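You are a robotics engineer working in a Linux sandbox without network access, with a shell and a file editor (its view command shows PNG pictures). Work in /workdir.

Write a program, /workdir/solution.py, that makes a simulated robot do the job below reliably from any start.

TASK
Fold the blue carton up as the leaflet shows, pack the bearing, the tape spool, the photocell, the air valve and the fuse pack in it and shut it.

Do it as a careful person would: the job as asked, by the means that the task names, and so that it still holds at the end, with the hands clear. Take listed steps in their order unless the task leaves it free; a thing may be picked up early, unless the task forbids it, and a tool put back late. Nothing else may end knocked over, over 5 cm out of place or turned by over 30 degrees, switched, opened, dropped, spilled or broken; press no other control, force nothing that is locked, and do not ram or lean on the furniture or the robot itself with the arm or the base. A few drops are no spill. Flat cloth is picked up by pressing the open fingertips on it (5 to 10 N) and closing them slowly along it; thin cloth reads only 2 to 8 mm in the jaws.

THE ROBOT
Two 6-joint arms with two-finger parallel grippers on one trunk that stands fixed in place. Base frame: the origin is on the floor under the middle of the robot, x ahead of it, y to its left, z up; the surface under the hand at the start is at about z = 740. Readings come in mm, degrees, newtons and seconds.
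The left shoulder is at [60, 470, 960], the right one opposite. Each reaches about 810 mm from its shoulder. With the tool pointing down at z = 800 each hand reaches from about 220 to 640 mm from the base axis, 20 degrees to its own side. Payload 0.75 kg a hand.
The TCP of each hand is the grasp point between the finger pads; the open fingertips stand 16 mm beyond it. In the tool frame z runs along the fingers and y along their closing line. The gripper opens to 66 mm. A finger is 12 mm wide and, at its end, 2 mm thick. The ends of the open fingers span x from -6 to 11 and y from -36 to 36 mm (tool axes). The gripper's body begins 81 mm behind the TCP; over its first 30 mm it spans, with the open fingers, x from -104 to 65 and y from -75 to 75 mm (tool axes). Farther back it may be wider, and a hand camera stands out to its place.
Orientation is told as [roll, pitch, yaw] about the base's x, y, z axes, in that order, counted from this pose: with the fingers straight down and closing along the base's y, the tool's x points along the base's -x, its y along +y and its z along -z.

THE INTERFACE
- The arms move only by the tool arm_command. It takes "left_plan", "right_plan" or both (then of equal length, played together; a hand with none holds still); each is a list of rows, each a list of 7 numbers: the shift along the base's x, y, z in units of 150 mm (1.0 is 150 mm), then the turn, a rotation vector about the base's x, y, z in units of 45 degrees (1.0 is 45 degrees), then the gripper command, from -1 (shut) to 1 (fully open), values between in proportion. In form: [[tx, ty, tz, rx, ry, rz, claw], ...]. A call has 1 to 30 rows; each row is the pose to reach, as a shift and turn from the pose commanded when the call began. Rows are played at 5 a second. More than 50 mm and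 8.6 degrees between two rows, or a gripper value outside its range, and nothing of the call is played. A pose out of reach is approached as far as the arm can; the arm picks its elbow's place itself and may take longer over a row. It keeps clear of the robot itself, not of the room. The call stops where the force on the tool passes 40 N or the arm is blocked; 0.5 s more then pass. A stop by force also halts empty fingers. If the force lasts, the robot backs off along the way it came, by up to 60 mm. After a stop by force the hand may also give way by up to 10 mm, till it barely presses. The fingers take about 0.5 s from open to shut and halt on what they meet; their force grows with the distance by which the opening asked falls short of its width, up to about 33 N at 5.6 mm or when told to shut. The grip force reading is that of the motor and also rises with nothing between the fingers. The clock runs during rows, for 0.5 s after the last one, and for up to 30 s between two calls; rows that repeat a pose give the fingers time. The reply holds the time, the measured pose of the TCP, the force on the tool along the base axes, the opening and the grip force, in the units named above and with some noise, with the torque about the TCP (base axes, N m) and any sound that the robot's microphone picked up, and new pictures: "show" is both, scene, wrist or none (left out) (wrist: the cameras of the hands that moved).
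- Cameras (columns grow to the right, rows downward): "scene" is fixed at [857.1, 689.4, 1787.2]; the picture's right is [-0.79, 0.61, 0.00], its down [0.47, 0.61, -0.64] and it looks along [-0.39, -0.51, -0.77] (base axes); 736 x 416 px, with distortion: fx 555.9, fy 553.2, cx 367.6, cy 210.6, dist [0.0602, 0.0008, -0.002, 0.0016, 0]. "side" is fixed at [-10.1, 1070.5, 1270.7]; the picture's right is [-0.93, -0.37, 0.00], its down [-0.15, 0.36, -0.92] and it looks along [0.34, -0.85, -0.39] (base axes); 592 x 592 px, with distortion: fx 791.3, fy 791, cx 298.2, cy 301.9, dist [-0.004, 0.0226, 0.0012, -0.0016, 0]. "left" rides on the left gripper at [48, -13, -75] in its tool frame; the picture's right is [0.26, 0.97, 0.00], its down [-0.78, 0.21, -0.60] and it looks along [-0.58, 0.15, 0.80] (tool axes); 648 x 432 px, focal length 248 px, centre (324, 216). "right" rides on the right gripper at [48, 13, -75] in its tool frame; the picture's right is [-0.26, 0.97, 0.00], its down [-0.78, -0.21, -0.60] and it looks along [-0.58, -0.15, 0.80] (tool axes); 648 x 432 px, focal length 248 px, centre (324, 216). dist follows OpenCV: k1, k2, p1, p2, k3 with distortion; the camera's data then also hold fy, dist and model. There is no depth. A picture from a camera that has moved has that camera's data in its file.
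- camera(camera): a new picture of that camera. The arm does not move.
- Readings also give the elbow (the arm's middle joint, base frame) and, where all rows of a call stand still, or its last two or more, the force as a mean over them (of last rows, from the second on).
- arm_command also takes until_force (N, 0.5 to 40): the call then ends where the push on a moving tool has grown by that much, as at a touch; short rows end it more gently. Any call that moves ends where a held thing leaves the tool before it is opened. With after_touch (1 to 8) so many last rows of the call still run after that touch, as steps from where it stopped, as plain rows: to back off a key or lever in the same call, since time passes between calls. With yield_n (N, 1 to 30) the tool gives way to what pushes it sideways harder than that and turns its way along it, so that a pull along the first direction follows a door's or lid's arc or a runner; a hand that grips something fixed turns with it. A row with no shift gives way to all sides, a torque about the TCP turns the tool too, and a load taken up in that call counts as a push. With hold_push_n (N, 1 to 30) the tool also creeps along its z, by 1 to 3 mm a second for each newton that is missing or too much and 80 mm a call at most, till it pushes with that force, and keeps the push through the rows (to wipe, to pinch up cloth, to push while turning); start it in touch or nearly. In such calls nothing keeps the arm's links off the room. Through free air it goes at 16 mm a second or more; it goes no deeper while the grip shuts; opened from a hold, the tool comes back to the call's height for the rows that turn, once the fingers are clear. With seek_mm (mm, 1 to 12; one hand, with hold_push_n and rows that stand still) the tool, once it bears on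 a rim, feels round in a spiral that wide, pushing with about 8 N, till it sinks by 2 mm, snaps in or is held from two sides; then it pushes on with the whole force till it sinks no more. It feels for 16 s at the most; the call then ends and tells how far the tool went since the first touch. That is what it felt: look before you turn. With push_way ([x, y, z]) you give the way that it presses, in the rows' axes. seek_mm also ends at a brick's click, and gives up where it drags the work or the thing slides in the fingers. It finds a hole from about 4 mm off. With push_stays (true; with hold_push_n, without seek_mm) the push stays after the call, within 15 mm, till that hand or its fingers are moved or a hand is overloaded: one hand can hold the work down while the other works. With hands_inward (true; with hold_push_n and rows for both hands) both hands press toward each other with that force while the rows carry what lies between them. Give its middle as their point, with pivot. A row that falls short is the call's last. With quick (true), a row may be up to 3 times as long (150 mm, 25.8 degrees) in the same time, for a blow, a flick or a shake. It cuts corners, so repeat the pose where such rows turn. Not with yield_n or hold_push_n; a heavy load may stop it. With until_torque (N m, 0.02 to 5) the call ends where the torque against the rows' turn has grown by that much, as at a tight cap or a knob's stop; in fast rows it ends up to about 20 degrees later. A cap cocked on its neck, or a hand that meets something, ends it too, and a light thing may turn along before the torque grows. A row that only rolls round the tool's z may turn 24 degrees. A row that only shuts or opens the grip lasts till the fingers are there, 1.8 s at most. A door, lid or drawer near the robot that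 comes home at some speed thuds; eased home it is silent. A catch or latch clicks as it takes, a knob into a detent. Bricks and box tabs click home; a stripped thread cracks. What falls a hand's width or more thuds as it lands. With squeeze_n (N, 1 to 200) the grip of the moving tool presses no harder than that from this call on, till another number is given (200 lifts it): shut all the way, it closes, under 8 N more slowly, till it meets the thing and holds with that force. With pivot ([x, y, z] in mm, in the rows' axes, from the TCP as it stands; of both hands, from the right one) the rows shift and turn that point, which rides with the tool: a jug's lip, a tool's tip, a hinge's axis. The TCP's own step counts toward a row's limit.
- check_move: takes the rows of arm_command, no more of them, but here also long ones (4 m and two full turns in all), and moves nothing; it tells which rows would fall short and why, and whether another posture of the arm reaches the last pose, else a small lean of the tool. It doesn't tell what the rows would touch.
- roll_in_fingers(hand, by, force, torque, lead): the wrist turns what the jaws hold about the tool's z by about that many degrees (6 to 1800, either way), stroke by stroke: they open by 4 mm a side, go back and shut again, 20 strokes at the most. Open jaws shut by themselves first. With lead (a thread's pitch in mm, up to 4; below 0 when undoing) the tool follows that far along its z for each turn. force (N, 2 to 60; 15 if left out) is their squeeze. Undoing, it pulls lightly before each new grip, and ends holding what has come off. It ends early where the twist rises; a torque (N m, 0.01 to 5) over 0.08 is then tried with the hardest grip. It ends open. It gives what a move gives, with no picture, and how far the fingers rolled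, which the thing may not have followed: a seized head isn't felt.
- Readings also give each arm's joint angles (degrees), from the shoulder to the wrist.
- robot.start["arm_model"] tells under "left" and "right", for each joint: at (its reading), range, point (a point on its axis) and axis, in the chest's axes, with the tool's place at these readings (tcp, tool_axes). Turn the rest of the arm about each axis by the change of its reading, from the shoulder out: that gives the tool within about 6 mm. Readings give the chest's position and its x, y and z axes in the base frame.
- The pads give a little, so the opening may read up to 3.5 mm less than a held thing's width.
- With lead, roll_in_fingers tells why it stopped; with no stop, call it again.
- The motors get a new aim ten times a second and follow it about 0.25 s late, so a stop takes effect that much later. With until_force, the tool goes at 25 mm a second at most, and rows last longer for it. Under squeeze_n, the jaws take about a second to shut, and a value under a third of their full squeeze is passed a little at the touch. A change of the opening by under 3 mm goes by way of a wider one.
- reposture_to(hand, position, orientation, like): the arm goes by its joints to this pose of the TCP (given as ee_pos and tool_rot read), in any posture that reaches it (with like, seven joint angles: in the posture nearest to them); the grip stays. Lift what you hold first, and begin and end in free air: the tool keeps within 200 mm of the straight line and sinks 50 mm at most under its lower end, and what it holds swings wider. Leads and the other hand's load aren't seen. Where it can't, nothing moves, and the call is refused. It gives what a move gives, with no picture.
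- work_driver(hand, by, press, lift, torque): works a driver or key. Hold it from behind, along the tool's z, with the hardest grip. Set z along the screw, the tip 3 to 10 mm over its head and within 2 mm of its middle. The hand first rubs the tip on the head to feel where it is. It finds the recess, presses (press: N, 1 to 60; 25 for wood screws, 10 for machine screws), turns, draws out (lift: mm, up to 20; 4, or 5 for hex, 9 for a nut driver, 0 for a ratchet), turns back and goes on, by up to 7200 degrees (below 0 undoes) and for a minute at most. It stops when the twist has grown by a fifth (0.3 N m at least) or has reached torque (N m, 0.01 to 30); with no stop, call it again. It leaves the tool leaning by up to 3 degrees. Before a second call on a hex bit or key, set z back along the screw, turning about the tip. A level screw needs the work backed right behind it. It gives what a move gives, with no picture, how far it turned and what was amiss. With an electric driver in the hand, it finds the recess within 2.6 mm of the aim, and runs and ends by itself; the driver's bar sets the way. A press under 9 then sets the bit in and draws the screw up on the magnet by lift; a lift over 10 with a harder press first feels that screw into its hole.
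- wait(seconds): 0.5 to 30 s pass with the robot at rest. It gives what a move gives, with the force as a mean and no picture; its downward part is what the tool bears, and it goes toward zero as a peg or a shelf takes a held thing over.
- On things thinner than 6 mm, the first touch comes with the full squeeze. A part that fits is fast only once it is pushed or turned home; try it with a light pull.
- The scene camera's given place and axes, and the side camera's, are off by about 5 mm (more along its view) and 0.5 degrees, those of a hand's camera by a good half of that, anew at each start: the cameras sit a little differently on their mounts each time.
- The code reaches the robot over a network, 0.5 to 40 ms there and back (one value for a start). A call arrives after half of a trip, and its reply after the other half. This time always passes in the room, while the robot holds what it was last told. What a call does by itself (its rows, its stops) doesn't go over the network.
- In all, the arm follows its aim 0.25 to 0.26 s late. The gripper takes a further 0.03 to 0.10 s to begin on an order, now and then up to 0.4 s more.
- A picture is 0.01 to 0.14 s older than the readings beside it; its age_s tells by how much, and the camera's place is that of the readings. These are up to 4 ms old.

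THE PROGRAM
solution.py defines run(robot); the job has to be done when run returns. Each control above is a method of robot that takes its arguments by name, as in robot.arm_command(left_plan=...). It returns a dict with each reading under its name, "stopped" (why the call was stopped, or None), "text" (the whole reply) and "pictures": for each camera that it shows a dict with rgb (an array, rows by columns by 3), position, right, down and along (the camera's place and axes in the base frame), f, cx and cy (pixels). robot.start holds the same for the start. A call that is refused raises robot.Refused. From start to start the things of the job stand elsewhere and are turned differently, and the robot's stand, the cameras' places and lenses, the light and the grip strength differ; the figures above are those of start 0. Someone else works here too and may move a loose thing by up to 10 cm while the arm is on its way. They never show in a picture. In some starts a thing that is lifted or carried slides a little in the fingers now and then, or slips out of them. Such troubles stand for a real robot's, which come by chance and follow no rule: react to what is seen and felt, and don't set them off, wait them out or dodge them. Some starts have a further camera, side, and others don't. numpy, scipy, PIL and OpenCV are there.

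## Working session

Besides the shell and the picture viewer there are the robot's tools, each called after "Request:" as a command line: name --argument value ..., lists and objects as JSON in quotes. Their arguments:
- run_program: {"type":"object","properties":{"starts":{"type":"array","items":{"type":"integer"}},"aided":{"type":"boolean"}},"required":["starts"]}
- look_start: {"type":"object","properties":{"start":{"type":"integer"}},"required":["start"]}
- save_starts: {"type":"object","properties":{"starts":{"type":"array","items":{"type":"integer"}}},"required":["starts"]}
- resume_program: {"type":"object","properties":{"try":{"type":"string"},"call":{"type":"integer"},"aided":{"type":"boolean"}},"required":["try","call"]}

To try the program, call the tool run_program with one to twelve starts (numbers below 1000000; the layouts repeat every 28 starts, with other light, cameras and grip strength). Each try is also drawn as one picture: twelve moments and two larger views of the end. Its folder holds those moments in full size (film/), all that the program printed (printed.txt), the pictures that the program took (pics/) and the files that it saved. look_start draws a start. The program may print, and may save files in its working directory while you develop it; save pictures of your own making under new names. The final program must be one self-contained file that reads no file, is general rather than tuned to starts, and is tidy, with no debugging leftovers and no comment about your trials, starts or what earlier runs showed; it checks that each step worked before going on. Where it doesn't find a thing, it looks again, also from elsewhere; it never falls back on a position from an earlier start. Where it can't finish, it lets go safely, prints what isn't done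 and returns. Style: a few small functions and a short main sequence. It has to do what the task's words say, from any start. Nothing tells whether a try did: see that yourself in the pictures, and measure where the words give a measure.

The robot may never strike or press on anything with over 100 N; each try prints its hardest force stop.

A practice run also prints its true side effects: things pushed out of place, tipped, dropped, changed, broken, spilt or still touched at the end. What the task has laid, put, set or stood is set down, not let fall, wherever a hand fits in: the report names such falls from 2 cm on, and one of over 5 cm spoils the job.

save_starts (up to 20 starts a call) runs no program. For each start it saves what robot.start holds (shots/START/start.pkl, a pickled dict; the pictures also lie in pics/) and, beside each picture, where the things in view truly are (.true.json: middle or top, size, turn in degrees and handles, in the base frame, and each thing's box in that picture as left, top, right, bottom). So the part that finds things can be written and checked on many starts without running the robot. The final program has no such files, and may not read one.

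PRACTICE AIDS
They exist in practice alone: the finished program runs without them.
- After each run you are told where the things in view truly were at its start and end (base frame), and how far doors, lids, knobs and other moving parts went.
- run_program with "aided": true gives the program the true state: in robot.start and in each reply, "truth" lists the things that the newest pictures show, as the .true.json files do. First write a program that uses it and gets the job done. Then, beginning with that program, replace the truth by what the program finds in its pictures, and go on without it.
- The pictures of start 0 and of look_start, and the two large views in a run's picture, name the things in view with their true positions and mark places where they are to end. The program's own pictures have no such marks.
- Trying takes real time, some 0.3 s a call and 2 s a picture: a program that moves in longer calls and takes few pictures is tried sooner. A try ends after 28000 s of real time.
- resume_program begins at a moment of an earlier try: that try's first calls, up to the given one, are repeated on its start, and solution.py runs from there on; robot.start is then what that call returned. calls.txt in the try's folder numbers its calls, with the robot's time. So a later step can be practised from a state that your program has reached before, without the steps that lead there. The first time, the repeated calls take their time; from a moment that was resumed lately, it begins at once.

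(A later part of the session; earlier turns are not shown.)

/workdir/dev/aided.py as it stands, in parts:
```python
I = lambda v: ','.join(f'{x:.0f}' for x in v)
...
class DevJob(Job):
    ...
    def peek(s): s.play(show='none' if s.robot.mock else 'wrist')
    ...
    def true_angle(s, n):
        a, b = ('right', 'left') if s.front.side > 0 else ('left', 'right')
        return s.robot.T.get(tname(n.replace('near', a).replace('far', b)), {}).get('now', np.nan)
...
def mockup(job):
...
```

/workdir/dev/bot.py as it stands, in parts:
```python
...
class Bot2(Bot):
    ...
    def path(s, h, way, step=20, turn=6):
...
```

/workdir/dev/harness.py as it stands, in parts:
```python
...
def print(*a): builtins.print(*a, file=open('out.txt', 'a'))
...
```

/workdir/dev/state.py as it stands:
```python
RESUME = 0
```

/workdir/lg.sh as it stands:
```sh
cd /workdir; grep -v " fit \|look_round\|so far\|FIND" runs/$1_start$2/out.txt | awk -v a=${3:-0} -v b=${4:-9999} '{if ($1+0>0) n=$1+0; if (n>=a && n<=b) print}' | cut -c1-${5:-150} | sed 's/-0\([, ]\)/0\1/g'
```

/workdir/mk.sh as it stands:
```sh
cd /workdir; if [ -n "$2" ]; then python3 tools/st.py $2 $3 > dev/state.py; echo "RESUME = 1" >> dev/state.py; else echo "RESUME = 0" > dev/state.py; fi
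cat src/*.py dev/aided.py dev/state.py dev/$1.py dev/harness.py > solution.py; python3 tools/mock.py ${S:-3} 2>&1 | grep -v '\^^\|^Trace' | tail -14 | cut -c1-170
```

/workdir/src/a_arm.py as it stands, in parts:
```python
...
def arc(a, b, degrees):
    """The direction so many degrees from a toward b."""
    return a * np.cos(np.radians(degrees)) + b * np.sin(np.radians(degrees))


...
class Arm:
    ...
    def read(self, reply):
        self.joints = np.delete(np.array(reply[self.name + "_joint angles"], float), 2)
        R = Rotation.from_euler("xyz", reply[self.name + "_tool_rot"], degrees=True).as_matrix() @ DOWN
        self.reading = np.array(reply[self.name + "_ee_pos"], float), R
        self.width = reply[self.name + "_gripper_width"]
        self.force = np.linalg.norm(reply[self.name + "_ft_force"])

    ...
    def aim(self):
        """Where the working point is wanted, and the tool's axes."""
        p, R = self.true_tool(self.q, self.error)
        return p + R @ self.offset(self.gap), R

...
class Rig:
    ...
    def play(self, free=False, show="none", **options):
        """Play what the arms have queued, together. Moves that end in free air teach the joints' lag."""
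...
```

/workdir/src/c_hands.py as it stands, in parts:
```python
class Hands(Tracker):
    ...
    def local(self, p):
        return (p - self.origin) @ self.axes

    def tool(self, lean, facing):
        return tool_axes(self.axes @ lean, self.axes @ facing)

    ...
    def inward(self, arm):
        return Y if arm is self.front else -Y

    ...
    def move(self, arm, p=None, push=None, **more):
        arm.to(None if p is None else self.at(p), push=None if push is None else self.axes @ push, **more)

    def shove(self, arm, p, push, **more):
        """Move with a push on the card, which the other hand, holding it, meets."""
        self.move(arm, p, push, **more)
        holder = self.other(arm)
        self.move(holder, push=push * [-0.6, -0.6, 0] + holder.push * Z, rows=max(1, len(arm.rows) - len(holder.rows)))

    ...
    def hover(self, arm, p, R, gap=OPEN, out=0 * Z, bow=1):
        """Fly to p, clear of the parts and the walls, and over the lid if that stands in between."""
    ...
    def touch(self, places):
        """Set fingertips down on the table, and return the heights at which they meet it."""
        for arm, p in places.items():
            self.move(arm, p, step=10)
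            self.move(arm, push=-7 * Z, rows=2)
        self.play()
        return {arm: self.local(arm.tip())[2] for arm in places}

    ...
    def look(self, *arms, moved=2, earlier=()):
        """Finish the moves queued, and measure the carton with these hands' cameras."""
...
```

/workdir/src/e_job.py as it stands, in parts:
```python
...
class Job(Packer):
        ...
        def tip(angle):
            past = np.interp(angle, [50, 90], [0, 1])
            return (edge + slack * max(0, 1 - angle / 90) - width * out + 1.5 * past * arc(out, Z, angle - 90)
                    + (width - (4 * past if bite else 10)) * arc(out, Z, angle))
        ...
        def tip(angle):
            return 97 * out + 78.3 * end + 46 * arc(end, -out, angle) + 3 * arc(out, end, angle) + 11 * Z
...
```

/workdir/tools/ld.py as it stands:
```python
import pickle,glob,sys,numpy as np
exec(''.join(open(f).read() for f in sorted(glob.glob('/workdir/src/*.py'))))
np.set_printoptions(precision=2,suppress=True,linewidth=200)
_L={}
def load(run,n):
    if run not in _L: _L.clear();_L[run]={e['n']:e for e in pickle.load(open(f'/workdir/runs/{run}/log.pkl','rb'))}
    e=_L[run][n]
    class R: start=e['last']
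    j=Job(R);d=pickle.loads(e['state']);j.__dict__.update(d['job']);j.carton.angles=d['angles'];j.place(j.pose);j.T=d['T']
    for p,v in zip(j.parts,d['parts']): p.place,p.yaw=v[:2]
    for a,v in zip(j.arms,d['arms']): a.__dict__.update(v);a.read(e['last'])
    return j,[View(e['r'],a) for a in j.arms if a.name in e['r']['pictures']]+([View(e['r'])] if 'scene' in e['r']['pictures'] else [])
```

```bash
cd /workdir && sh lg.sh 097 161 20 95 200 | head -80
```

```text
20 set_aside r -132,513,77 e 1,0,-1 F -1,0,-5 w66/0
20 STEP 1 bring the blank within reach 66.8
21 slide r -119,142,80 e -3,-1,0 F 5,11,0 w66/0 l 99,-143,80 e -1,1,0 F -1,0,2 w66/0
21 FIT l ok (168, 155) pose 399,110,158 err 7,-7,-1 wob 0,0,-0
22 touch r -134,153,1 e 0,1,0 F 3,6,10 w10/0 l 115,-153,3 e 0,0,2 F -2,-1,12 w10/1
23 slide r -118,141,3 e -2,-2,2 F 7,3,6 w10/0 l 102,-145,2 e 2,-1,-1 F 4,-7,2 w9/0
24 slide r -118,144,82 e -2,1,1 F -6,-5,-3 w66/0 l 101,-146,82 e 1,-2,0 F -1,2,-4 w66/0 [399, 16, 742, -180, 0]
24 FIT l ok (78, 67) pose 403,8,180 err 4,-8,0 wob 0,0,0
24 STEP 2 fold the sides up 81.2
25 hold_base r 0,329,128 e 0,-1,-2 F -8,-3,-1 w66/0
26 hold l -11,23,45 e -1,-1,0 F 4,-5,3 w0/22
27 hold l -10,24,4 e 0,0,0 F 5,-7,22 w0/23
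28 fold r 91,53,94 e -4,-1,4 F 4,5,1 w66/0 [399, 15, 741, -180, 0]
29 fold r 149,55,72 e -2,1,0 F -3,-7,-4 w66/0
29 FIT r ok (110, 108) pose 405,8,179 err 6,-7,-1 wob 0,0,0 ns -0/0 nfe 0/0 nbe 6/0
30 touch r 151,56,1 e 0,2,0 F 2,5,17 w66/0 l -8,23,4 e 0,0,0 F 1,-3,22 w0/23
31 sweep r 143,57,2 e -2,3,0 F 19,7,3 w66/0 l -9,23,5 e -1,0,0 F 0,-11,22 w0/22
32 sweep r 93,77,31 e -37,21,-4 F 0,0,-6 w66/0 l -10,24,5 e -1,1,0 F -3,-5,20 w0/22 [401, 14, 741, -179, 0]
33 fold r 96,54,91 e 1,0,1 F 4,5,1 w66/0 l -10,25,5 e -1,1,0 F -3,0,19 w0/23
34 fold r 151,55,70 e 1,1,-2 F -3,-7,-4 w66/0
34 FIT r ok (109, 107) pose 407,7,180 err 6,-7,-1 wob 0,0,0 ns -1/0 nfe 0/0 nbe 6/0
35 touch r 150,55,1 e -1,1,0 F 0,0,10 w66/0 l -7,24,4 e -1,1,0 F -3,-1,23 w0/23
36 sweep r 143,57,2 e -2,3,0 F 19,6,2 w66/0 l -7,23,5 e -1,1,1 F -4,-6,22 w0/22
37 sweep r 88,81,29 e -41,25,-6 F 0,0,-5 w66/0 l -6,24,4 e 0,2,0 F -1,-8,23 w0/22 [403, 12, 741, -177, 0]
38 fold r 96,55,91 e 1,1,1 F 5,5,1 w66/0 l -6,25,4 e 0,2,0 F -1,1,22 w0/22
39 fold r 153,52,71 e 2,-2,-1 F -4,-6,-3 w66/0
39 FIT r ok (109, 107) pose 408,6,182 err 5,-6,-1 wob 0,0,0 ns -1/0 nfe 0/0 nbe 6/0
40 touch r 152,55,1 e 1,1,0 F 3,6,15 w66/0 l -3,23,4 e 0,2,0 F 1,-2,23 w0/23
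41 sweep r 143,58,1 e -2,4,0 F 20,6,5 w66/0 l -4,22,4 e 0,1,0 F -10,-4,24 w0/23
42 sweep r 84,86,29 e -45,30,-6 F 0,-1,-6 w66/0 l -3,23,4 e 0,2,0 F -11,-2,26 w0/23 [407, 12, 741, -175, 0] rs=5
43 fold r 95,53,91 e 0,-1,1 F 4,4,1 w66/0 l -3,24,4 e 0,3,0 F -3,3,22 w0/23
44 fold r 151,53,71 e 0,-1,-1 F -5,-6,-4 w66/0
44 FIT r ok (101, 98) pose 413,6,184 err 6,-6,-1 wob 0,0,0 ns 19/5 nfe -3/0 nbe 6/0
45 touch r 152,54,1 e 1,0,0 F 6,7,15 w66/0 l 1,23,4 e 0,3,0 F -2,3,23 w0/23
46 sweep r 143,57,2 e -2,3,0 F 25,7,4 w66/0 l 0,22,4 e 0,1,0 F -9,-6,25 w0/24
47 sweep r 99,75,32 e -30,20,-4 F 4,0,-4 w66/0 l 1,23,4 e 1,2,0 F -11,0,25 w0/22 [407, 11, 741, -174, 0] rs=86
48 fold r 96,54,89 e 1,0,-1 F 5,4,1 w66/0 l 1,24,4 e 1,3,0 F -1,0,25 w0/23 rs=42
49 fold r 152,53,70 e 1,-1,-2 F -4,-6,-4 w66/0
49 FIT r ok (98, 95) pose 413,5,185 err 6,-6,-1 wob 0,0,0 ns 42/42 nfe -1/0 nbe 6/0
50 touch r 151,54,1 e 1,0,0 F 1,1,15 w66/0 l 2,24,4 e 1,3,0 F 5,-4,19 w0/23
51 sweep r 65,54,27 e 1,0,4 F 13,12,18 w31/3 l 2,24,4 e 0,3,0 F -4,1,19 w0/22 rs=143 rbe=-16 rfe=-16
52 sweep r 63,54,24 e 0,0,1 F 8,5,16 w31/2 rbe=-32 rs=148 rfe=-32
53 sweep r 61,54,21 e -2,0,-2 F 7,2,12 w31/2 rbe=-50 rs=153 rfe=-50
54 sweep r 60,54,18 e -4,0,-5 F 2,-4,11 w30/0 rbe=-67 rs=158 rfe=-67
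55 sweep r 60,55,17 e -4,1,-6 F 4,-5,13 w31/0 rbe=-72 rfe=-72
56 sweep r 59,55,17 e -4,1,-7 F 6,-4,16 w31/1 rbe=-76 rs=160 rfe=-76
57 fold r 95,54,89 e 0,0,-1 F 5,5,1 w66/0 l 2,24,4 e 0,3,0 F 1,0,18 w0/23 rs=90 rbe=-37 rfe=-37
58 fold r 152,55,72 e 1,1,0 F -6,-6,-3 w66/0
58 FIT r ok (141, 139) pose 413,4,185 err 6,-7,-1 wob 0,0,0 ns 90/90 nfe -37/-37 nbe -30/-37
59 pull r 0,329,131 e 0,-1,1 F 6,0,1 w66/0
60 pull l 98,-19,24 e 1,1,-1 F -1,0,4 w2/29
61 pull l 98,-20,108 e 1,0,-2 F 0,0,-6 w66/0 [397, 18, 742, -179, 0]
61 FIT l ok (276, 272) pose 401,9,180 err 4,-9,-1 wob 0,0,0 ns 90/90 nfe -36/-37 nbe -35/-37
62 hold_base r 0,332,129 e 0,2,-1 F -5,-1,0 w66/0
63 hold l -8,23,44 e 2,-1,-1 F 6,-5,3 w0/23
64 hold l -11,25,5 e -1,1,1 F 9,-9,23 w0/23
65 fold r -96,55,90 e -2,1,0 F 5,3,2 w66/0 [398, 17, 741, -179, 0]
66 fold r -151,56,72 e 0,2,0 F 10,6,0 w66/0
66 FIT r ok (142, 129) pose 402,10,180 err 4,-7,-1 wob 0,0,0 fs 2/0 ffe -1/0 fbe 1/0
67 touch r -152,54,1 e -1,0,0 F 6,5,11 w65/0 l -10,25,4 e -1,1,1 F 6,-6,20 w0/23
68 sweep r -144,54,1 e 1,0,1 F -16,-2,-3 w66/0 l -10,26,4 e -2,2,1 F 6,3,16 w0/23
69 sweep r -84,29,8 e 47,-25,-27 F -11,-7,-5 w66/0 l -15,24,4 e -6,0,1 F 4,2,17 w0/22 [397, 19, 741, 180, 0]
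70 fold r -96,57,87 e -1,3,-3 F -8,-5,-3 w66/0 l -15,23,5 e -7,-1,1 F 0,-1,20 w0/23
71 fold r -150,56,71 e 1,2,-1 F 10,6,1 w66/0
71 FIT r ok (151, 134) pose 403,11,179 err 6,-8,-1 wob 0,0,0 fs 0/0 ffe -0/0 fbe 2/0
72 touch r -153,55,1 e -2,1,0 F 8,7,12 w65/0 l -16,25,5 e -7,-1,1 F -1,1,21 w0/23
73 sweep r -143,54,2 e 2,0,2 F -10,5,-1 w66/0 l -15,25,5 e -6,0,0 F 8,1,20 w0/23
74 sweep r -90,27,7 e 39,-27,-29 F 6,4,2 w66/0 l -18,23,5 e -9,-2,1 F 3,-2,4 w0/23 [395, 21, 741, 178, 0]
74    !! stopped in row 10 (right hand): the force on the tool passed its limit at 40 N (the readings are from after the stop) (hand on the other arm); the commanded pose is now the measured one
Could not fold the sides up: stopped in row 10 (right hand): the force on the tool passed its limit at 40 N (the readings are from after the stop) (hand on the other arm); the commanded pose is now th
75 let_go l -21,-27,116 e 2,-2,-4 F -1,0,-5 w10/0
76 let_go r -106,71,116 e 0,2,-4 F -2,-1,-4 w66/0
85 hold_base r 0,329,131 e 0,-1,1 F 0,0,3 w66/0
86 hold l -9,23,44 e 1,-1,-1 F 6,-6,2 w0/22
87 hold l -8,24,4 e 2,0,0 F 8,-9,22 w0/21
88 fold r 93,52,91 e -1,-2,1 F 3,5,2 w66/0 [400, 19, 741, 178, 0]
89 fold r 151,51,72 e 0,-3,0 F -4,-7,-4 w66/0
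89 FIT r ok (134, 132) pose 404,12,177 err 4,-7,-1 wob 0,0,0 ns 90/89 nfe -37/-37 nbe -30/-37
90 fold r -93,54,90 e 2,0,0 F 7,5,1 w66/0
91 fold r -149,56,73 e 2,2,1 F 9,5,2 w66/0
```

```bash
cd /workdir && cat dev/harness.py; cat tools/pv.py tools/path.py; ls runs | tail -15; ls runs/097_start161
```

```text
import pickle, builtins, sys, base64, zlib, traceback
np.set_printoptions(precision=1, suppress=True, linewidth=200)
def print(*a): builtins.print(*a, file=open('out.txt', 'a'))
class Spy:
    def __init__(s, robot):
        s.r = robot; s.start = robot.start; s.Refused = robot.Refused; s.n = 0; s.log = [dict(tag='start', r=robot.start, last=robot.start, n=-1)]; s.said = {}; s.job = None; s.last = robot.start
        s.mock = type(robot).__name__ == 'Mock'; s.T = {t['name']: t for t in robot.start.get('truth', [])}; s.verbose = True
    def call(s, name, kw):
        r = getattr(s.r, name)(**kw); s.n += 1; f = sys._getframe(2)
        while f.f_code.co_name in ('play', 'view', 'look', 'peek', '<lambda>', '<listcomp>'): f = f.f_back
        tag = f.f_code.co_name; j = s.job
        if name != 'camera': s.last = r
        for t in r.get('truth', []) or []: s.T[t['name']] = t
        s.log.append(dict(tag=tag, r=r, last=s.last, n=s.n, kw=kw, state=pickle.dumps(s.state())))
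        o = []
        for t in r.get('truth', []) if r['pictures'] else []:
            k = ''.join(w[0] for w in t['name'][12:].split())
            if 'now' in t and abs(t['now']-s.said.get(k, 0)) > 1.2: s.said[k] = t['now']; o.append(f"{k}={t['now']:.0f}")
            if t['name'] == 'blue carton' and s.said.get(k) != (v := [int(x) for x in t['centre']+[t['yaw'], t['tilt']]]): s.said[k] = v; o.append(str(v))
        for a in j.arms if s.verbose else ():
            if a.name+'_plan' in kw:
                a.read(r); C = j.axes.T; I = lambda v: ','.join(f'{x:.0f}' for x in v)
                o.insert(0, f"{a.name[0]} {I(C@(a.tip()-j.origin))} e {I(C@(a.tip()-a.aim()[0])) if not a.rows else ''} F {I(C@r[a.name+'_ft_force'])} w{a.width:.0f}/{r[a.name+'_gripper_force']:.0f}")
        if o: print(s.n, tag, *o)
        for l in r['text'].split('\n') if name != 'camera' else ():
            if not l.startswith(('clock','left_','right_','chest','stops so far','left joints allow','right joints allow')): print(s.n, '   !!', l[:250])
        return r
    def state(s):
        d = {k: v for k, v in s.job.__dict__.items() if k not in ('robot', 'arms', 'front', 'back', 'carton', 'parts')}
        return dict(parts=[(p.place, p.yaw, p.packed) for p in s.job.parts], job=d, angles=s.job.carton.angles, arms=[a.__dict__ for a in s.job.arms], n=s.n, said=s.said, T=s.T)
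    def restore(s):
        d = pickle.loads(zlib.decompress(base64.b64decode(STATE))); s.n, s.said, s.T = d['n'], d['said'], d['T']; s.job.__dict__.update(d['job']); s.job.carton.angles = d['angles']; s.job.place(s.job.pose)
        for p, e in zip(s.job.parts, d['parts']): p.place, p.yaw, p.packed = (*e, False)[:3]
        for a, e in zip(s.job.arms, d['arms']):
            a.__dict__.update(e); a.rows = []
            if s.mock:
                Q = a.inverse(*a.sent); s.r.q[a.name] = Q[np.abs(Q-a.q).sum(1).argmin()]; s.r.g[a.name] = a.gap; s.r.n = s.n
            else: a.read(s.start)
    def arm_command(s, **kw): return s.call('arm_command', kw)
    def reposture_to(s, **kw): return s.call('reposture_to', kw)
    def camera(s, **kw): return s.call('camera', kw)
    def wait(s, **kw): return s.call('wait', kw)
def run(robot):
    spy = Spy(robot); spy.job = job = DevJob(spy)
    if RESUME: spy.restore()
    if spy.mock: STIFFNESS[:] *= 1000
    try: main(job)
    except Exception:
        print(traceback.format_exc()[-900:])
        if spy.mock: raise
    finally:
        print('clock', spy.last['clock']); pickle.dump(spy.log, open('log.pkl', 'wb'))
import sys,glob,pickle,os,numpy as np,cv2
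if os.path.exists('/workdir/tmp/m.png'): os.remove('/workdir/tmp/m.png')
d=sorted(glob.glob(f"/workdir/runs/{os.environ.get('R','')}*"))[-1];L={e['n']:e for e in pickle.load(open(d+'/log.pkl','rb'))}
cols,sc,crop=int(sys.argv[1]),float(sys.argv[2]),sys.argv[3];T=[]
for a in sys.argv[4:]:
    n,*c=a.split(':');P=L[int(n)]['r']['pictures']
    for k in c or P:
        im=P[k]['rgb'][...,::-1]
        if crop!='-': x0,y0,x1,y1=map(int,crop.split(','));im=im[y0:y1,x0:x1]
        im=cv2.resize(im,None,fx=sc,fy=sc,interpolation=cv2.INTER_AREA if sc<1 else cv2.INTER_CUBIC);cv2.putText(im,f"{n} {k} {L[int(n)]['tag']}",(4,14),0,.45,(0,255,255));T.append(im)
h=max(t.shape[0] for t in T);w=max(t.shape[1] for t in T);M=np.zeros((h*-(-len(T)//cols),w*cols,3),np.uint8)
for i,t in enumerate(T): M[i//cols*h:,i%cols*w:][:t.shape[0],:t.shape[1]]=t
cv2.imwrite('/workdir/tmp/m.png',M)
exec(open('/workdir/tools/ld.py').read())
run,n,name=sys.argv[1],int(sys.argv[2]),sys.argv[3]
j,_=load(run,n-1); a=[a for a in j.arms if a.name==name][0]; p0,R0=a.sent
print('top',j.carton.top(), j.carton['back wall'], j.carton['lid'], j.carton['flap'])
for r in _L[run][n]['kw'][name+'_plan']:
    r=np.array(r); R=turn(r[3:6]*45)@R0; p=p0+r[:3]*150
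    print(j.local(p+R@TIP).round(), 'z',(R[:,2]@j.axes).round(1), 'x',(R[:,0]@j.axes).round(1))
095_start144
095_start146
095_start153
096_start138
096_start146
096_start148
096_start151
096_start154
096_start155
097_start156
097_start157
097_start158
097_start159
097_start160
097_start161
calls.txt
film
film.png
log.pkl
out.txt
pics
printed.txt
solution.py
```

```bash
cd /workdir && cat tools/ld.py; ls runs | wc -l; ls runs | awk -F_ '{print $1}' | uniq -c | tail -25 | tr '\n' ' '; cat > tools/pry.py <<'E'
import sys,glob,re
for d in sorted(sum((glob.glob(f'/workdir/runs/{r}_*') for r in sys.argv[1:]),[])):
    try: L=open(d+'/out.txt').read().split('\n')
    except: continue
    out=[];last=None
    for i,l in enumerate(L):
        w=l.split()
        if len(w)>2 and w[1]=='FIT' and i and any((' fold ' in x or ' fold_front ' in x) and x.split()[0]==w[0] for x in L[max(0,i-3):i]):
            m=re.search(r'wob \S+ (\w+) (-?\d+)/(\S+)(?: (\w+) (-?\d+)/(\S+))?',l)
            if not m: continue
            v=m[6] if m[1]=='fw' else m[3]
            if m[1]!=last: out.append('| '+m[1]); last=m[1]
            out.append(v.replace('-0','0'))
        if 'Could not' in l: out.append('X')
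    print(d[-12:].replace('start',''),*out)
E
python3 tools/pry.py 08? 09?
```

```text
import pickle,glob,sys,numpy as np
exec(''.join(open(f).read() for f in sorted(glob.glob('/workdir/src/*.py'))))
np.set_printoptions(precision=2,suppress=True,linewidth=200)
_L={}
def load(run,n):
    if run not in _L: _L.clear();_L[run]={e['n']:e for e in pickle.load(open(f'/workdir/runs/{run}/log.pkl','rb'))}
    e=_L[run][n]
    class R: start=e['last']
    j=Job(R);d=pickle.loads(e['state']);j.__dict__.update(d['job']);j.carton.angles=d['angles'];j.place(j.pose);j.T=d['T']
    for p,v in zip(j.parts,d['parts']): p.place,p.yaw=v[:2]
    for a,v in zip(j.arms,d['arms']): a.__dict__.update(v);a.read(e['last'])
    return j,[View(e['r'],a) for a in j.arms if a.name in e['r']['pictures']]+([View(e['r'])] if 'scene' in e['r']['pictures'] else [])
162
      1 072       1 073       1 074       1 075       1 076       4 078       1 079       1 080       1 081       1 082       1 083       1 084       5 085       1 086       1 087       1 088       6 089       1 090       1 091       6 092      12 093       1 094       6 095       6 096       6 097 /080_32
/081_51 | fw 1 X
/082_48 | fw 11
/083_30 | fw 6
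/084_35 | fw 6Traceback (most recent call last):
  File "/workdir/tools/pry.py", line 13, in <module>
    out.append(v.replace('-0','0'))
               ^^^^^^^^^
AttributeError: 'NoneType' object has no attribute 'replace'
```

```bash
cd /workdir && sed -i "s/v=m\[6\] if m\[1\]=='fw' else m\[3\]/v=(m[6] if m[1]=='fw' else m[3]) or '?'/" tools/pry.py && python3 tools/pry.py 08[5-9] 09?
```

```text
/085_60 | ns 0 9 93 | fs 0 15 91 | fw 0 8 9 10 | nw 0 7 28 90 | fw ? ? ? ? ? | f 0 38 66
/085_63 | ns 0 9 93 | fs 0 15 90 | fw 0 5 7 | nw 0 6 22 90 | fw ? ? ? ? ? | f 0 38 67
/085_76 | ns 0 8 93 | fs 0 16 90 | fw 0 9 10 | nw 0 13 90 | fw ? ? ? | f 0 19 68
/085_79 | ns 0 12 93 | fs 0 16 90 | fw 0 8 10 | nw 0 1 2 1 1 1 2 13 X 31 90 | fw ? ? ? ? ? | f 0 0 0 0 0 0 0 1 X
/085_82 | ns 0 10 93 | fs 0 16 90 | fw 0 4 5 6 | nw 0 8 30 90 | fw ? ? ? | f 0 0 0 0 0 0 0 0 X | nw 90 | fw ? | f 0 0 0 0 0 0 0 0 X
/086_82 | f 0 0 0 0 0 0 0 0
/087_82
/088_82 | f 0 0 2 42 64 X X
089_104 | ns 0 9 93 | fs 0 16 89 | fw 0 0 8 | nw 0 12 90 | fw ? ? ? | f 0 3 45 65 X
089_107 X X
089_110 | ns 0 7 93 | fs 0 16 91 | fw 0 X 0 12 X
/089_88 | ns 0 11 93 | fs 0 16 90 | fw 0 8 X 10 X
/089_91 | ns 0 7 X 75 70 67 64 66 62 64 63 X
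/089_93 | ns 0 2 40 41 93 | fs 0 15 90 | fw 0 14 | nw 0 11 35 90 | fw ? ? ? | f 0 0 0 X | nw 90 | fw ? | f 0 0 0 0 X
/090_93 | l 0 0 | f 23 62 | nw 1 8 90 | fw ? X
/091_93 | nw 0 11 90 | fw ? ? ? | l 0 0 8
092_113 | ns 0 13 93 | fs 0 14 90 | fw 0 11 | nw 0 14 91 | fw ? ? ? | l 0 0 8
092_114 | ns 0 9 92 | fs 0 12 90 | fw 0 0 4 | nw 0 11 90 | fw ? ? ? | l 0 0 8
092_117 | ns 0 3 29 92 | fs 0 X | ns 90 | fs 0 14 90 | fw 0 0 13 15 | nw 0 11 90 | fw ? ? ? ? | l 0 0 X 11 8
092_124 | ns 0 9 93 | fs 0 16 91 | fw 0 11 | nw 0 12 90 | fw ? ? ? ? ? ? ? | l 0 0 8
092_135 X X
092_137 | ns 0 10 93 | fs 0 16 90 | fw 0 7 | nw 0 4 31 90 | fw ? ? ? ? ? ? ? | l 0 0 8
093_138
093_139 | ns 0 8 94 | fs 0 17 93 | fw 0 0 9 | nw 0 5 34 91 | fw ? ? ? | l 0 0 8 X
093_140
093_143
093_144
093_146
093_148
093_150 | ns 0 9 94 | fs 0 16 92 | fw 0 0 7 X 22 | nw 0 12 91 | fw ? ? ? | l 0 X 0 0 7
093_151
093_153 | ns 0 13 94 | fs 0 18 92 | fw 0 7 | nw 0 12 91 | fw ? ? ? | l 0 0 0 0 0 0 0 0 X 0 0 0 0 0 0 0 8 X
093_154
093_163 | ns 0 14 90 | fs 0 16 92 | fw 0 0 6 | nw 0 X 0 11 93 | fw ? ? ? ? | l 0 X 0 0 8
094_153
095_138 X X X
095_140 | ns 0 13 93 | fs 0 13 90 | fw 0 11 | nw 0 10 90 | fw ? ? ? ? | l 0 0 0 0 8
095_143 | ns 0 8 93 | fs 0 1 89 | fw 0 0 5 8 | nw 0 11 90 | fw ? ? ? ? | l 0 0 0 0 7 7 7 7 7 X 13 7
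095_144 | ns 0 1 39 93 | fs 0 16 90 | fw 0 0 6 | nw 0 0 12 90 | fw ? ? ? ? ? ? ? ? | l 0 0 0 8
095_146 | ns 0 0 9 93 | fs 0 X | ns 90 | fs 2 36 84 X | ns 90 | fs 84 | fw 0 12 X 12 14 X 14 X
095_153 | ns 0 12 93 | fs 0 15 91 | fw 0 6 | nw 0 12 90 | fw ? ? ? | l 0 0 0 0 8
096_138 | ns 0 9 93 | fs 0 16 90 | fw 0 8 | nw 0 11 90 | fw ? ? ? | l 0 0 8
096_146 | ns 0 0 X 0 0 10 93 | fs 0 16 89 | fw 0 10 12 | nw 0 11 90 | fw ? ? ? | l 0 0 8
096_148 | ns 0 11 93 | fs 0 16 91 | fw 0 11 | nw 0 13 90 | fw ? ? ? | l 0 0 8
096_151 | ns 0 0 7 43 92 | fs 0 X | ns 92 | fs 0 14 90 90 91 92 91 91 X | ns 90 | fs 95 | fw 0 0 11 | nw 0 9 34 90 | fw ? ? ? ? X | nw 90 | fw ? | l 0 0 8
096_154 | ns 0 4 41 89 | fs 0 16 90 | fw 0 0 5 | nw 0 12 90 | fw ? ? ? | l 0 0 8
096_155 | ns 0 9 93 | fs 0 X | ns 90 | fs 0 3 89 | fw 0 8 10 | nw 0 13 90 | fw ? ? ? ? | l 0 0 7
097_156 | ns 0 9 93 | fs 0 13 89 | fw 0 0 7 | nw 0 13 90 | fw ? ? ? | l 0 0 8
097_157 | ns 0 14 92 | fs 0 16 89 | fw 0 11 | nw 0 12 91 | fw ? ? ? | l 0 0 7
097_158 | ns 0 0 1 7 41 90 | fs 0 X | ns 90 | fs 0 13 88 | fw 0 0 11 | nw 0 8 33 90 | fw ? ? ? | l 0 0 8
097_159 | ns 0 8 39 92 | fs 0 0 X | ns 90 | fs 0 X | ns 90 | fs 0 0 13 88 | fw 0 9 12 | nw 0 11 90 | fw ? ? ? | l 0 0 7 X
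097_160 | ns 0 10 93 | fs 0 12 88 | fw 0 0 5 8 | nw 0 12 90 | fw ? ? ? | l 0 0 8 X X
097_161 | ns 0 0 0 5 42 90 | fs 0 0 X | ns 89 | fs 0 0 0 X | ns 90 | fs 1 0 X
```

```bash
cd /workdir && cat > tools/pry2.py <<'E'
exec(open('/workdir/tools/ld.py').read())
import os
for d in sorted(sum((glob.glob(f'/workdir/runs/{r}_*') for r in sys.argv[1:]),[])):
    run=os.path.basename(d)
    try: load(run,1)
    except Exception as e: continue
    L=_L[run]
    for n in sorted(L):
        if L[n]['tag']=='touch' and n+4 in L and L[n+1]['tag']=='sweep' and L[n+2]['tag']=='sweep':
            j,_=load(run,n); a=j.back; p0=j.local(a.tip()); F0=np.array(L[n]['r'][a.name+'_ft_force'])@j.axes
            if not (abs(p0[0])>140 and abs(p0[1])<70) or len(L[n+2]['kw'][a.name+'_plan'])>14 or len(L[n+1]['kw'][a.name+'_plan'])>12: continue
            j1,_=load(run,n+1); a=j1.back; p1=j1.local(a.tip()); F1=np.array(L[n+1]['r'][a.name+'_ft_force'])@j.axes; push=a.push@j.axes
            j2,_=load(run,n+2); a=j2.back; p2=j2.local(a.tip()); F2=np.array(L[n+2]['r'][a.name+'_ft_force'])@j.axes
            e=(a.tip()-a.aim()[0])@j.axes
            np.set_printoptions(precision=1)
            print(run[:3],run[9:],n,'near' if p0[0]>0 else 'far ','SLIP' if abs(e[0])>20 else 'ok  ',f'b{abs(push[0]):.0f} z0 {p0[2]:.1f}','d',p1-p0,'F0',F0.round(),'F1',F1.round(),'F2',F2.round(),'e',e.round())
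E
python3 tools/pry2.py 092 095 096 097 | sort -k4,5 -s | tr -s ' '
```

```text
095 146 42 far SLIP b16 z0 0.8 d [ 5.4 -1.1 0.3] F0 [ 7. 6. 12.] F1 [-26. -5. -3.] F2 [-0. 1. 0.] e [ 37. -24. -24.]
096 146 66 far SLIP b16 z0 0.8 d [ 7. -3.2 0.1] F0 [-1. 1. 10.] F1 [-20. -4. -5.] F2 [-4. 0. 1.] e [ 36. -27. -7.]
097 158 67 far SLIP b16 z0 1.5 d [ 7.2 -0.7 0.1] F0 [13. 11. 15.] F1 [-23. -5. -4.] F2 [1. 0. 0.] e [ 32. -23. -28.]
097 159 59 far SLIP b16 z0 2.2 d [ 7.9 -0.7 0.3] F0 [15. 9. 16.] F1 [-20. -3. -4.] F2 [-13. -9. -6.] e [ 48. -25. -26.]
097 159 84 far SLIP b16 z0 2.2 d [ 9.6 -1. 0.1] F0 [13. 10. 14.] F1 [-24. -6. -2.] F2 [7. 7. 3.] e [ 35. -25. -25.]
097 159 107 far SLIP b16 z0 2.1 d [8.2 0.5 0. ] F0 [ 5. 5. 10.] F1 [-17. -1. -4.] F2 [-13. -8. -5.] e [ 47. -24. -25.]
097 161 67 far SLIP b16 z0 0.6 d [ 7.9 -0.2 0.7] F0 [ 6. 5. 11.] F1 [-16. -2. -3.] F2 [-11. -7. -5.] e [ 47. -25. -27.]
097 161 72 far SLIP b19 z0 0.5 d [10.2 -0.8 1.8] F0 [ 8. 7. 12.] F1 [-10. 5. -1.] F2 [6. 4. 2.] e [ 39. -27. -29.]
097 161 92 far SLIP b16 z0 0.7 d [10.6 -0.9 0.5] F0 [-7. -3. 9.] F1 [-22. -4. -1.] F2 [-11. -8. -5.] e [ 52. -24. -25.]
097 161 97 far SLIP b18 z0 0.8 d [10.7 -1. 0.5] F0 [ 3. 1. 10.] F1 [-23. -4. -3.] F2 [-12. -9. -5.] e [ 56. -23. -30.]
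097 161 125 far SLIP b16 z0 0.6 d [ 8.1 -0.8 0.8] F0 [6. 6. 9.] F1 [-19. -2. -3.] F2 [-10. -7. -5.] e [ 49. -25. -27.]
097 161 130 far SLIP b18 z0 0.6 d [ 8.7 -1.7 0.8] F0 [ 6. 6. 11.] F1 [-25. -5. -5.] F2 [3. 3. 1.] e [ 39. -27. -29.]
092 113 50 far ok b16 z0 1.7 d [ 8.8 -0.1 0.1] F0 [11. 8. 12.] F1 [-21. -2. -0.] F2 [-22. -5. 2.] e [-0. 5. -4.]
092 114 38 far ok b16 z0 1.7 d [ 7.8 -0.9 0.4] F0 [ 0. 3. 12.] F1 [-10. 2. -1.] F2 [-22. -5. -0.] e [-2. 5. -8.]
092 137 38 far ok b16 z0 0.9 d [ 6.6 -0.8 0.8] F0 [13. 9. 13.] F1 [-13. 1. -4.] F2 [-22. -5. 2.] e [-0. 2. -1.]
095 144 62 far ok b16 z0 1.7 d [ 6.9 -1. 0. ] F0 [13. 9. 14.] F1 [-24. -4. -3.] F2 [-21. -5. 2.] e [-0. 1. -2.]
095 146 59 far ok b16 z0 0.7 d [ 8.3 -2.4 0.2] F0 [13. 10. 13.] F1 [-26. -6. -4.] F2 [-11. -1. -3.] e [ 20. -8. -11.]
097 156 42 far ok b16 z0 1.7 d [ 8.3 -1.1 0.5] F0 [ 7. 4. 11.] F1 [-15. -0. -4.] F2 [-22. -5. 0.] e [-1. 4. -6.]
097 157 36 far ok b16 z0 1.7 d [ 9.4 -0.5 0.6] F0 [10. 5. 10.] F1 [-27. -6. -5.] F2 [-24. -4. 1.] e [-0. 2. -2.]
097 158 87 far ok b16 z0 1.6 d [ 7.8 -0.4 0.1] F0 [ 6. 6. 11.] F1 [-14. 2. -3.] F2 [-23. -5. 1.] e [-0. 5. -5.]
097 159 64 far ok b18 z0 2.3 d [ 7.2 0.2 -0. ] F0 [13. 10. 14.] F1 [-19. -1. -2.] F2 [7. 7. 1.] e [ -7. 4. -22.]
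097 159 112 far ok b18 z0 1.7 d [7.4 0.2 0.2] F0 [12. 8. 14.] F1 [-28. -5. -4.] F2 [-24. -5. 2.] e [ 0. 4. -6.]
097 160 48 far ok b16 z0 1.1 d [ 8.2 -0.8 0.2] F0 [-1. 0. 10.] F1 [-20. -3. -1.] F2 [-22. -5. 0.] e [ 0. 6. -6.]
097 161 102 far ok b21 z0 0.8 d [10. -1.5 0.7] F0 [-3. 0. 9.] F1 [-26. -4. -1.] F2 [2. 3. 1.] e [-13. 0. -33.]
092 117 23 near SLIP b16 z0 1.4 d [-7.1 2.2 0.2] F0 [ 1. 1. 10.] F1 [20. 10. 7.] F2 [-0. -0. -6.] e [-41. 24. -7.]
095 144 37 near SLIP b16 z0 0.8 d [-5.1 1.6 0. ] F0 [-0. 0. 10.] F1 [17. 4. 6.] F2 [-0. 0. -5.] e [-41. 23. -4.]
095 146 17 near SLIP b16 z0 1.2 d [-5.2 3.2 0. ] F0 [-1. 1. 9.] F1 [18. 6. 1.] F2 [-0. 1. -4.] e [-39. 23. -8.]
096 146 17 near SLIP b16 z0 1.0 d [-5.2 2.9 0.1] F0 [-1. -0. 10.] F1 [18. 8. 3.] F2 [ 1. -1. -5.] e [-40. 22. -7.]
096 146 47 near SLIP b16 z0 0.8 d [-4.7 2.5 0.3] F0 [ 0. 1. 10.] F1 [17. 5. 5.] F2 [ 1. -0. -6.] e [-40. 23. -7.]
096 151 29 near SLIP b16 z0 1.3 d [-8.3 1.1 -0. ] F0 [ 1. 1. 12.] F1 [20. 9. 6.] F2 [ 0. -0. -5.] e [-40. 22. -6.]
096 151 33 near SLIP b19 z0 0.9 d [-6.5 0.7 0.3] F0 [ 1. 2. 12.] F1 [21. 5. 2.] F2 [ 0. 0. -6.] e [-44. 26. -6.]
096 151 37 near SLIP b21 z0 1.0 d [-7.9 1.3 0.1] F0 [ 3. 4. 12.] F1 [25. 9. 5.] F2 [ 6. -0. -3.] e [-31. 18. -4.]
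096 154 30 near SLIP b16 z0 3.0 d [-7.2 1.1 -0.3] F0 [ 3. 5. 17.] F1 [18. 8. 4.] F2 [ 0. -1. -6.] e [-42. 22. -5.]
096 154 34 near SLIP b18 z0 2.6 d [-7.6 0.8 0. ] F0 [ 2. 4. 20.] F1 [18. 5. 6.] F2 [ 6. 0. -3.] e [-29. 13. -1.]
096 155 25 near SLIP b16 z0 2.3 d [-9.3 2.8 -0.2] F0 [ 2. 6. 17.] F1 [18. 5. 5.] F2 [-1. 1. -5.] e [-37. 22. -5.]
097 156 24 near SLIP b16 z0 1.8 d [-7.5 3.2 0.2] F0 [ 1. 1. 13.] F1 [16. 1. 3.] F2 [-2. 0. -6.] e [-38. 22. -5.]
097 158 30 near SLIP b16 z0 1.1 d [-10.3 1.8 0.1] F0 [ 3. 5. 14.] F1 [17. 8. 6.] F2 [-0. 0. -5.] e [-40. 22. -6.]
097 158 35 near SLIP b19 z0 0.9 d [-6.9 2. 0.1] F0 [ 2. 3. 13.] F1 [20. 7. 4.] F2 [ 1. 1. -4.] e [-41. 25. -5.]
097 158 40 near SLIP b21 z0 0.9 d [-8.5 2.2 0.2] F0 [ 1. 2. 13.] F1 [22. 7. 3.] F2 [-2. 1. -4.] e [-37. 27. -8.]
097 158 45 near SLIP b24 z0 1.2 d [-9.4 3.1 0.2] F0 [ 1. 3. 13.] F1 [26. 8. 5.] F2 [ 6. -0. -3.] e [-29. 20. -4.]
097 159 30 near SLIP b16 z0 2.3 d [-9.2 3.7 0.3] F0 [-0. 1. 16.] F1 [19. 7. 4.] F2 [-2. 2. -4.] e [-42. 24. -4.]
097 159 35 near SLIP b18 z0 2.7 d [-8.2 -0.6 0.5] F0 [ 5. 8. 20.] F1 [22. 8. 4.] F2 [ 5. -1. -6.] e [-26. 14. -2.]
097 161 30 near SLIP b16 z0 1.2 d [-7.8 0.9 0.3] F0 [ 2. 5. 17.] F1 [19. 7. 3.] F2 [-0. -0. -6.] e [-37. 21. -4.]
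097 161 35 near SLIP b18 z0 1.3 d [-6.5 2.2 0.2] F0 [-0. 0. 10.] F1 [19. 6. 2.] F2 [-0. -0. -5.] e [-41. 25. -6.]
097 161 40 near SLIP b21 z0 1.2 d [-9.2 3. 0.1] F0 [ 3. 6. 15.] F1 [20. 6. 5.] F2 [ 0. -1. -6.] e [-45. 30. -6.]
097 161 45 near SLIP b24 z0 1.5 d [-8.7 2.4 0.2] F0 [ 6. 7. 15.] F1 [25. 7. 4.] F2 [ 4. -0. -4.] e [-30. 20. -4.]
092 113 35 near ok b16 z0 2.4 d [-7.5 -0.4 0.3] F0 [ 4. 10. 18.] F1 [20. 10. 6.] F2 [16. 1. -0.] e [ 4. 3. -5.]
092 114 23 near ok b16 z0 2.2 d [-8.1 3.3 -0.5] F0 [ 2. 3. 10.] F1 [20. 9. 5.] F2 [ 6. -1. -5.] e [ 3. 3. -8.]
092 117 27 near ok b18 z0 1.4 d [-6.4 2.6 0.1] F0 [-0. 0. 14.] F1 [21. 6. 4.] F2 [14. 0. -0.] e [ 2. 3. -6.]
092 124 29 near ok b16 z0 2.7 d [-7.2 1.7 0.2] F0 [ 2. 5. 20.] F1 [16. 5. 4.] F2 [15. 2. -3.] e [ 5. 5. -10.]
092 137 23 near ok b16 z0 1.8 d [-7.6 3. -0.2] F0 [ 1. 2. 12.] F1 [18. 7. 6.] F2 [13. 0. -3.] e [ 3. 5. -9.]
095 140 29 near ok b16 z0 -4.3 d [-11.8 2.3 -0.7] F0 [-0. -1. 5.] F1 [19. 8. 6.] F2 [14. 1. -3.] e [ 2. 5. -8.]
095 143 23 near ok b16 z0 1.3 d [-6.2 1.3 0.2] F0 [0. 0. 8.] F1 [18. 6. 2.] F2 [ 1. -2. -4.] e [-16. 10. -7.]
095 144 41 near ok b18 z0 1.0 d [-4.8 1.1 -0.1] F0 [ 1. 2. 13.] F1 [21. 5. 4.] F2 [ 7. -3. -1.] e [-12. 7. -1.]
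095 146 21 near ok b18 z0 0.7 d [-3.8 2.8 0.6] F0 [2. 1. 6.] F1 [20. 6. 3.] F2 [15. -2. -4.] e [ 4. 5. -11.]
095 153 35 near ok b16 z0 2.4 d [-6.9 0.8 -0.2] F0 [ 4. 7. 19.] F1 [16. 5. 6.] F2 [15. 1. -2.] e [ 4. 3. -7.]
096 138 37 near ok b16 z0 2.4 d [-8.8 2. -0.3] F0 [ 1. 1. 11.] F1 [16. 6. 7.] F2 [13. 1. -4.] e [ 3. 6. -10.]
096 146 21 near ok b19 z0 0.9 d [-5.8 3.6 0.3] F0 [-0. -1. 9.] F1 [20. 6. 4.] F2 [ 2. -2. 2.] e [ 13. -2. -17.]
096 146 51 near ok b18 z0 0.8 d [-7. 3.3 0.5] F0 [1. 2. 9.] F1 [20. 5. 7.] F2 [15. -1. -3.] e [ 5. 4. -10.]
096 148 30 near ok b16 z0 2.0 d [-8.9 3.4 -0. ] F0 [ 3. 4. 10.] F1 [18. 6. 3.] F2 [13. -1. -2.] e [ 4. 3. -7.]
097 157 18 near ok b16 z0 -4.1 d [-10.1 3. -0.3] F0 [ 0. -0. 2.] F1 [21. 11. 5.] F2 [15. 2. -1.] e [ 4. 4. -7.]
097 160 30 near ok b16 z0 1.0 d [-7.8 1.9 0.3] F0 [ 1. 4. 16.] F1 [16. 6. 7.] F2 [14. 1. -3.] e [ 4. 4. -8.]
```

```bash
cd /workdir && cat > dev/x1.py <<'E'
def pry(j, out, press, lam0, lam1, bite=22):
    arm = j.back; hinge = 96.5*out+54*Y; width = 48.2; name = ('near' if out[0] > 0 else 'far')+' side'
    T = lambda lam: j.tool(-lam*out+(22 if out[0] > 0 else 40)*j.inward(arm), j.inward(arm))
    j.robot.verbose = False
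    edge = hinge+width*out+Z
    j.hover(arm, edge+6*out+45*Z, T(lam0), out=out, bow=0)
    j.move(j.front, push=-24*Z)
    j.move(arm, edge+6*out+20*Z)
    edge[2] = j.touch({arm: edge+6*out})[arm]
    j.shove(arm, edge, -3*Z-8*out, rows=4)
    j.shove(arm, edge, -press*Z-8*out, rows=2)
    j.shove(arm, edge, -press*Z-bite*out, rows=3)
    j.shove(arm, edge, -1.5*Z-bite*out, rows=3)
    j.play(); slack = j.local(arm.tip())-edge
    tip = lambda a: edge+slack-width*out+width*arc(out, Z, a)
    F = lambda a, b: 220/width*min(1, a/13)*arc(Z, -out, a)-b*arc(out, Z, a)
    for a in (0, 3, 6): j.shove(arm, tip(a), F(a, bite))
    j.shove(arm, tip(6), F(6, bite), R=T(lam1), rows=3)
    for a in (9, 12, 14): j.shove(arm, tip(a), F(a, bite))
    o = []
    for b in range(bite, 3, -3):
        j.shove(arm, tip(14), F(14, b)); j.peek(); t = j.true_angle(name)
        o.append(f'b{b}:{t:.1f}({I(j.local(arm.tip())-tip(14))})')
        if t < 2: break
    print('PRY', press, lam0, lam1, *o)
    j.shove(arm, tip(14), 0*Z, rows=2); j.move(arm, tip(14)+15*out); j.play()
def main(j):
    if j.robot.mock: mockup(j)
    for v in ((3, 8, 8), (14, 8, 8), (3, 8, 24), (14, 4, 24), (3, 16, 16)): pry(j, X, *v)
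E
sh mk.sh x1 097_start161 29
```

```text
ok 49 calls 48 s
  pry right jump/q3 (26, 110)
```

Request:
resume_program --try "097_start161" --call 29 --aided true

```text
start 161: the program ran to its end; ended at 165 s after 45 calls; force stops 0; side effects: kit box is still touched; picture: runs/098_start161/film.png
truly, at the start (base frame, mm): blue carton middle [392.0, 117.0, 741.0], turned 159.0 degrees; bearing middle [527.0, 391.0, 749.0], turned -152.0 degrees; blue carton inside top [392.0, 115.0, 743.0], turned 159.0 degrees; tape spool middle [426.0, 369.0, 749.0], turned -170.0 degrees; photocell middle [320.0, 371.0, 749.0], turned 113.0 degrees; air valve middle [352.0, -259.0, 750.0], turned -29.0 degrees; fuse pack middle [458.0, -267.0, 749.0], turned 55.0 degrees; blue carton right front ear middle [318.0, 260.0, 741.0], turned to -0.0 degrees (shut 90.0, open 0.0); blue carton back wall middle [354.0, 18.0, 741.0], turned to -0.0 degrees (shut 90.0, open 0.0); blue carton lid middle [318.0, -76.0, 741.0], turned to 0.0 degrees (shut 90.0, open 0.0); blue carton left lid wing middle [420.0, -118.0, 741.0], turned to 0.0 degrees (shut 90.0, open 0.0); blue carton left back ear middle [467.0, -25.0, 741.0], turned to 0.0 degrees (shut 90.0, open 0.0); blue carton inner wall middle [450.0, 266.0, 741.0], turned to 0.0 degrees (shut 90.0, open 0.0); blue carton wall top middle [440.0, 241.0, 741.0], turned to -0.0 degrees (shut 90.0, open 0.0); blue carton front wall middle [430.0, 215.0, 741.0], turned to -0.0 degrees (shut 90.0, open 0.0); blue carton right lid wing middle [214.0, -39.0, 741.0], turned to 0.0 degrees (shut 90.0, open 0.0)
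truly, at the end (base frame, mm): blue carton middle [413.0, 14.0, 741.0], turned -174.0 degrees; bearing middle [527.0, 391.0, 749.0], turned -152.0 degrees; blue carton inside top [414.0, 12.0, 743.0], turned -174.0 degrees; tape spool middle [426.0, 369.0, 749.0], turned -170.0 degrees; photocell middle [347.0, 425.0, 749.0], turned 115.0 degrees; air valve middle [334.0, -411.0, 750.0], turned -27.0 degrees; fuse pack middle [498.0, -374.0, 749.0], turned 55.0 degrees; blue carton right side middle [293.0, 0.0, 742.0], turned to 0.1 degrees (shut 90.0, open 0.0); blue carton right back ear middle [305.0, -104.0, 742.0], turned to 0.4 degrees (shut 90.0, open 0.0); blue carton back wall middle [425.0, -92.0, 741.0], turned to 0.1 degrees (shut 90.0, open 0.0); blue carton left side middle [533.0, 27.0, 742.0], turned to 0.2 degrees (shut 90.0, open 0.0); blue carton front wall middle [402.0, 119.0, 742.0], turned to 0.1 degrees (shut 90.0, open 0.0); blue carton left back ear middle [545.0, -78.0, 742.0], turned to 0.4 degrees (shut 90.0, open 0.0); blue carton wall top middle [399.0, 146.0, 742.0], turned to -0.1 degrees (shut 90.0, open 0.0); blue carton right front ear middle [282.0, 107.0, 742.0], turned to 0.0 degrees (shut 90.0, open 0.0); blue carton right lid wing middle [327.0, -207.0, 742.0], turned to 0.0 degrees (shut 90.0, open 0.0)
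truly, parts that move: blue carton right front ear turns from 90 (shut) to 0 (open) degrees: -0 at the start, -0 to -0 on the way, 0 at the end; blue carton back wall turns from 90 (shut) to 0 (open) degrees: -0 at the start, -0 to 0.1 on the way, 0.1 at the end; blue carton lid turns from 90 (shut) to 0 (open) degrees: 0 at the start, -0.1 to 0 on the way, -0.1 at the end; blue carton left lid wing turns from 90 (shut) to 0 (open) degrees: 0 at the start, 0 to 0 on the way, 0 at the end; blue carton left back ear turns from 90 (shut) to 0 (open) degrees: 0 at the start, 0 to 0.4 on the way, 0.4 at the end; blue carton inner wall turns from 90 (shut) to 0 (open) degrees: 0 at the start, 0 to 0 on the way, 0 at the end; blue carton wall top turns from 90 (shut) to 0 (open) degrees: -0 at the start, -0.1 to -0 on the way, -0.1 at the end; blue carton front wall turns from 90 (shut) to 0 (open) degrees: -0 at the start, -0 to 0.2 on the way, 0.1 at the end
```

```bash
cd /workdir && grep "PRY\|!!\|Error" $(ls -d runs/* | tail -1)/out.txt
```

```text
PRY 3 8 8 b22:9.6(-3,4,-4) b19:9.7(-3,4,-4) b16:9.8(-3,4,-4) b13:10.0(-4,4,-3) b10:10.1(-3,4,-3) b7:8.4(-3,4,-3) b4:0.1(-16,2,5)
PRY 14 8 8 b22:9.1(0,1,-4) b19:9.6(0,1,-3) b16:10.8(-0,1,-3) b13:11.1(-0,1,-2) b10:11.6(-0,1,-2) b7:11.8(-0,1,-1) b4:11.9(0,1,-1)
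PRY 3 8 24 b22:10.6(-7,6,-2) b19:10.9(-7,5,-2) b16:11.0(-7,5,-2) b13:0.0(-36,19,2)
PRY 14 4 24 b22:8.2(-3,5,-5) b19:8.4(-4,5,-5) b16:9.0(-4,5,-4) b13:9.7(-4,5,-3) b10:9.8(-4,5,-3) b7:9.8(-4,5,-3) b4:0.3(-16,7,2)
PRY 3 16 16 b22:10.5(0,0,-3) b19:10.9(-1,1,-3) b16:12.0(-1,1,-2) b13:12.3(-1,1,-2) b10:0.1(-32,12,5)
```

```bash
cd /workdir && cat > dev/x1.py <<'E'
def pry(j, out, bite, peeks, press=3, lam=8, hold=16, angles=(0,4,8,12,16,20,24,31,38,45)):
    arm = j.back; hinge = 96.5*out+54*Y; width = 48.2; name = ('near' if out[0] > 0 else 'far')+' side'
    T = lambda lam: j.tool(-lam*out+(22 if out[0] > 0 else 40)*j.inward(arm), j.inward(arm))
    j.robot.verbose = False
    edge = hinge+width*out+Z
    j.hover(arm, edge+6*out+72*Z, T(lam), out=out, bow=0)
    j.look(arm, moved=3)
    j.move(j.front, push=-hold*Z)
    j.move(arm, edge+6*out+20*Z)
    edge[2] = j.touch({arm: edge+6*out})[arm]
    j.shove(arm, edge, -press*Z-bite*out, rows=5)
    j.shove(arm, edge, -1.5*Z-bite*out, rows=2)
    j.play(); slack = j.local(arm.tip())-edge
    tip = lambda a: edge+slack*(1-a/90)-width*out+width*arc(out, Z, a)
    F = lambda a, b: 220/width*min(1, a/13)*arc(Z, -out, a)-b*arc(out, Z, a)
    o = []
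    for a in angles:
        j.shove(arm, tip(a), F(a, bite))
        if a in peeks:
            j.peek(); t = j.true_angle(name)
            o.append(f'{a}:{t:.1f}({I(j.local(arm.tip())-tip(a))} F{I(j.robot.last[arm.name+"_ft_force"]@j.axes)})')
            if t < 0.5 and a > 8 or a == peeks[-1]: break
    print('PRY', bite, press, lam, I(slack), *o)
    j.shove(arm, tip(a/2), 0*Z, rows=2); j.move(arm, tip(a/2)+15*out); j.play()
def main(j):
    if j.robot.mock: mockup(j)
    pry(j, X, 16, (8, 12, 16))
    pry(j, X, 16, (12,))
    pry(j, X, 16, (16,))
    pry(j, X, 16, (0,4,8,12,16,20,24,31,38,45))
E
sh mk.sh x1 097_start161 29
```

```text
ok 53 calls 34 s
```

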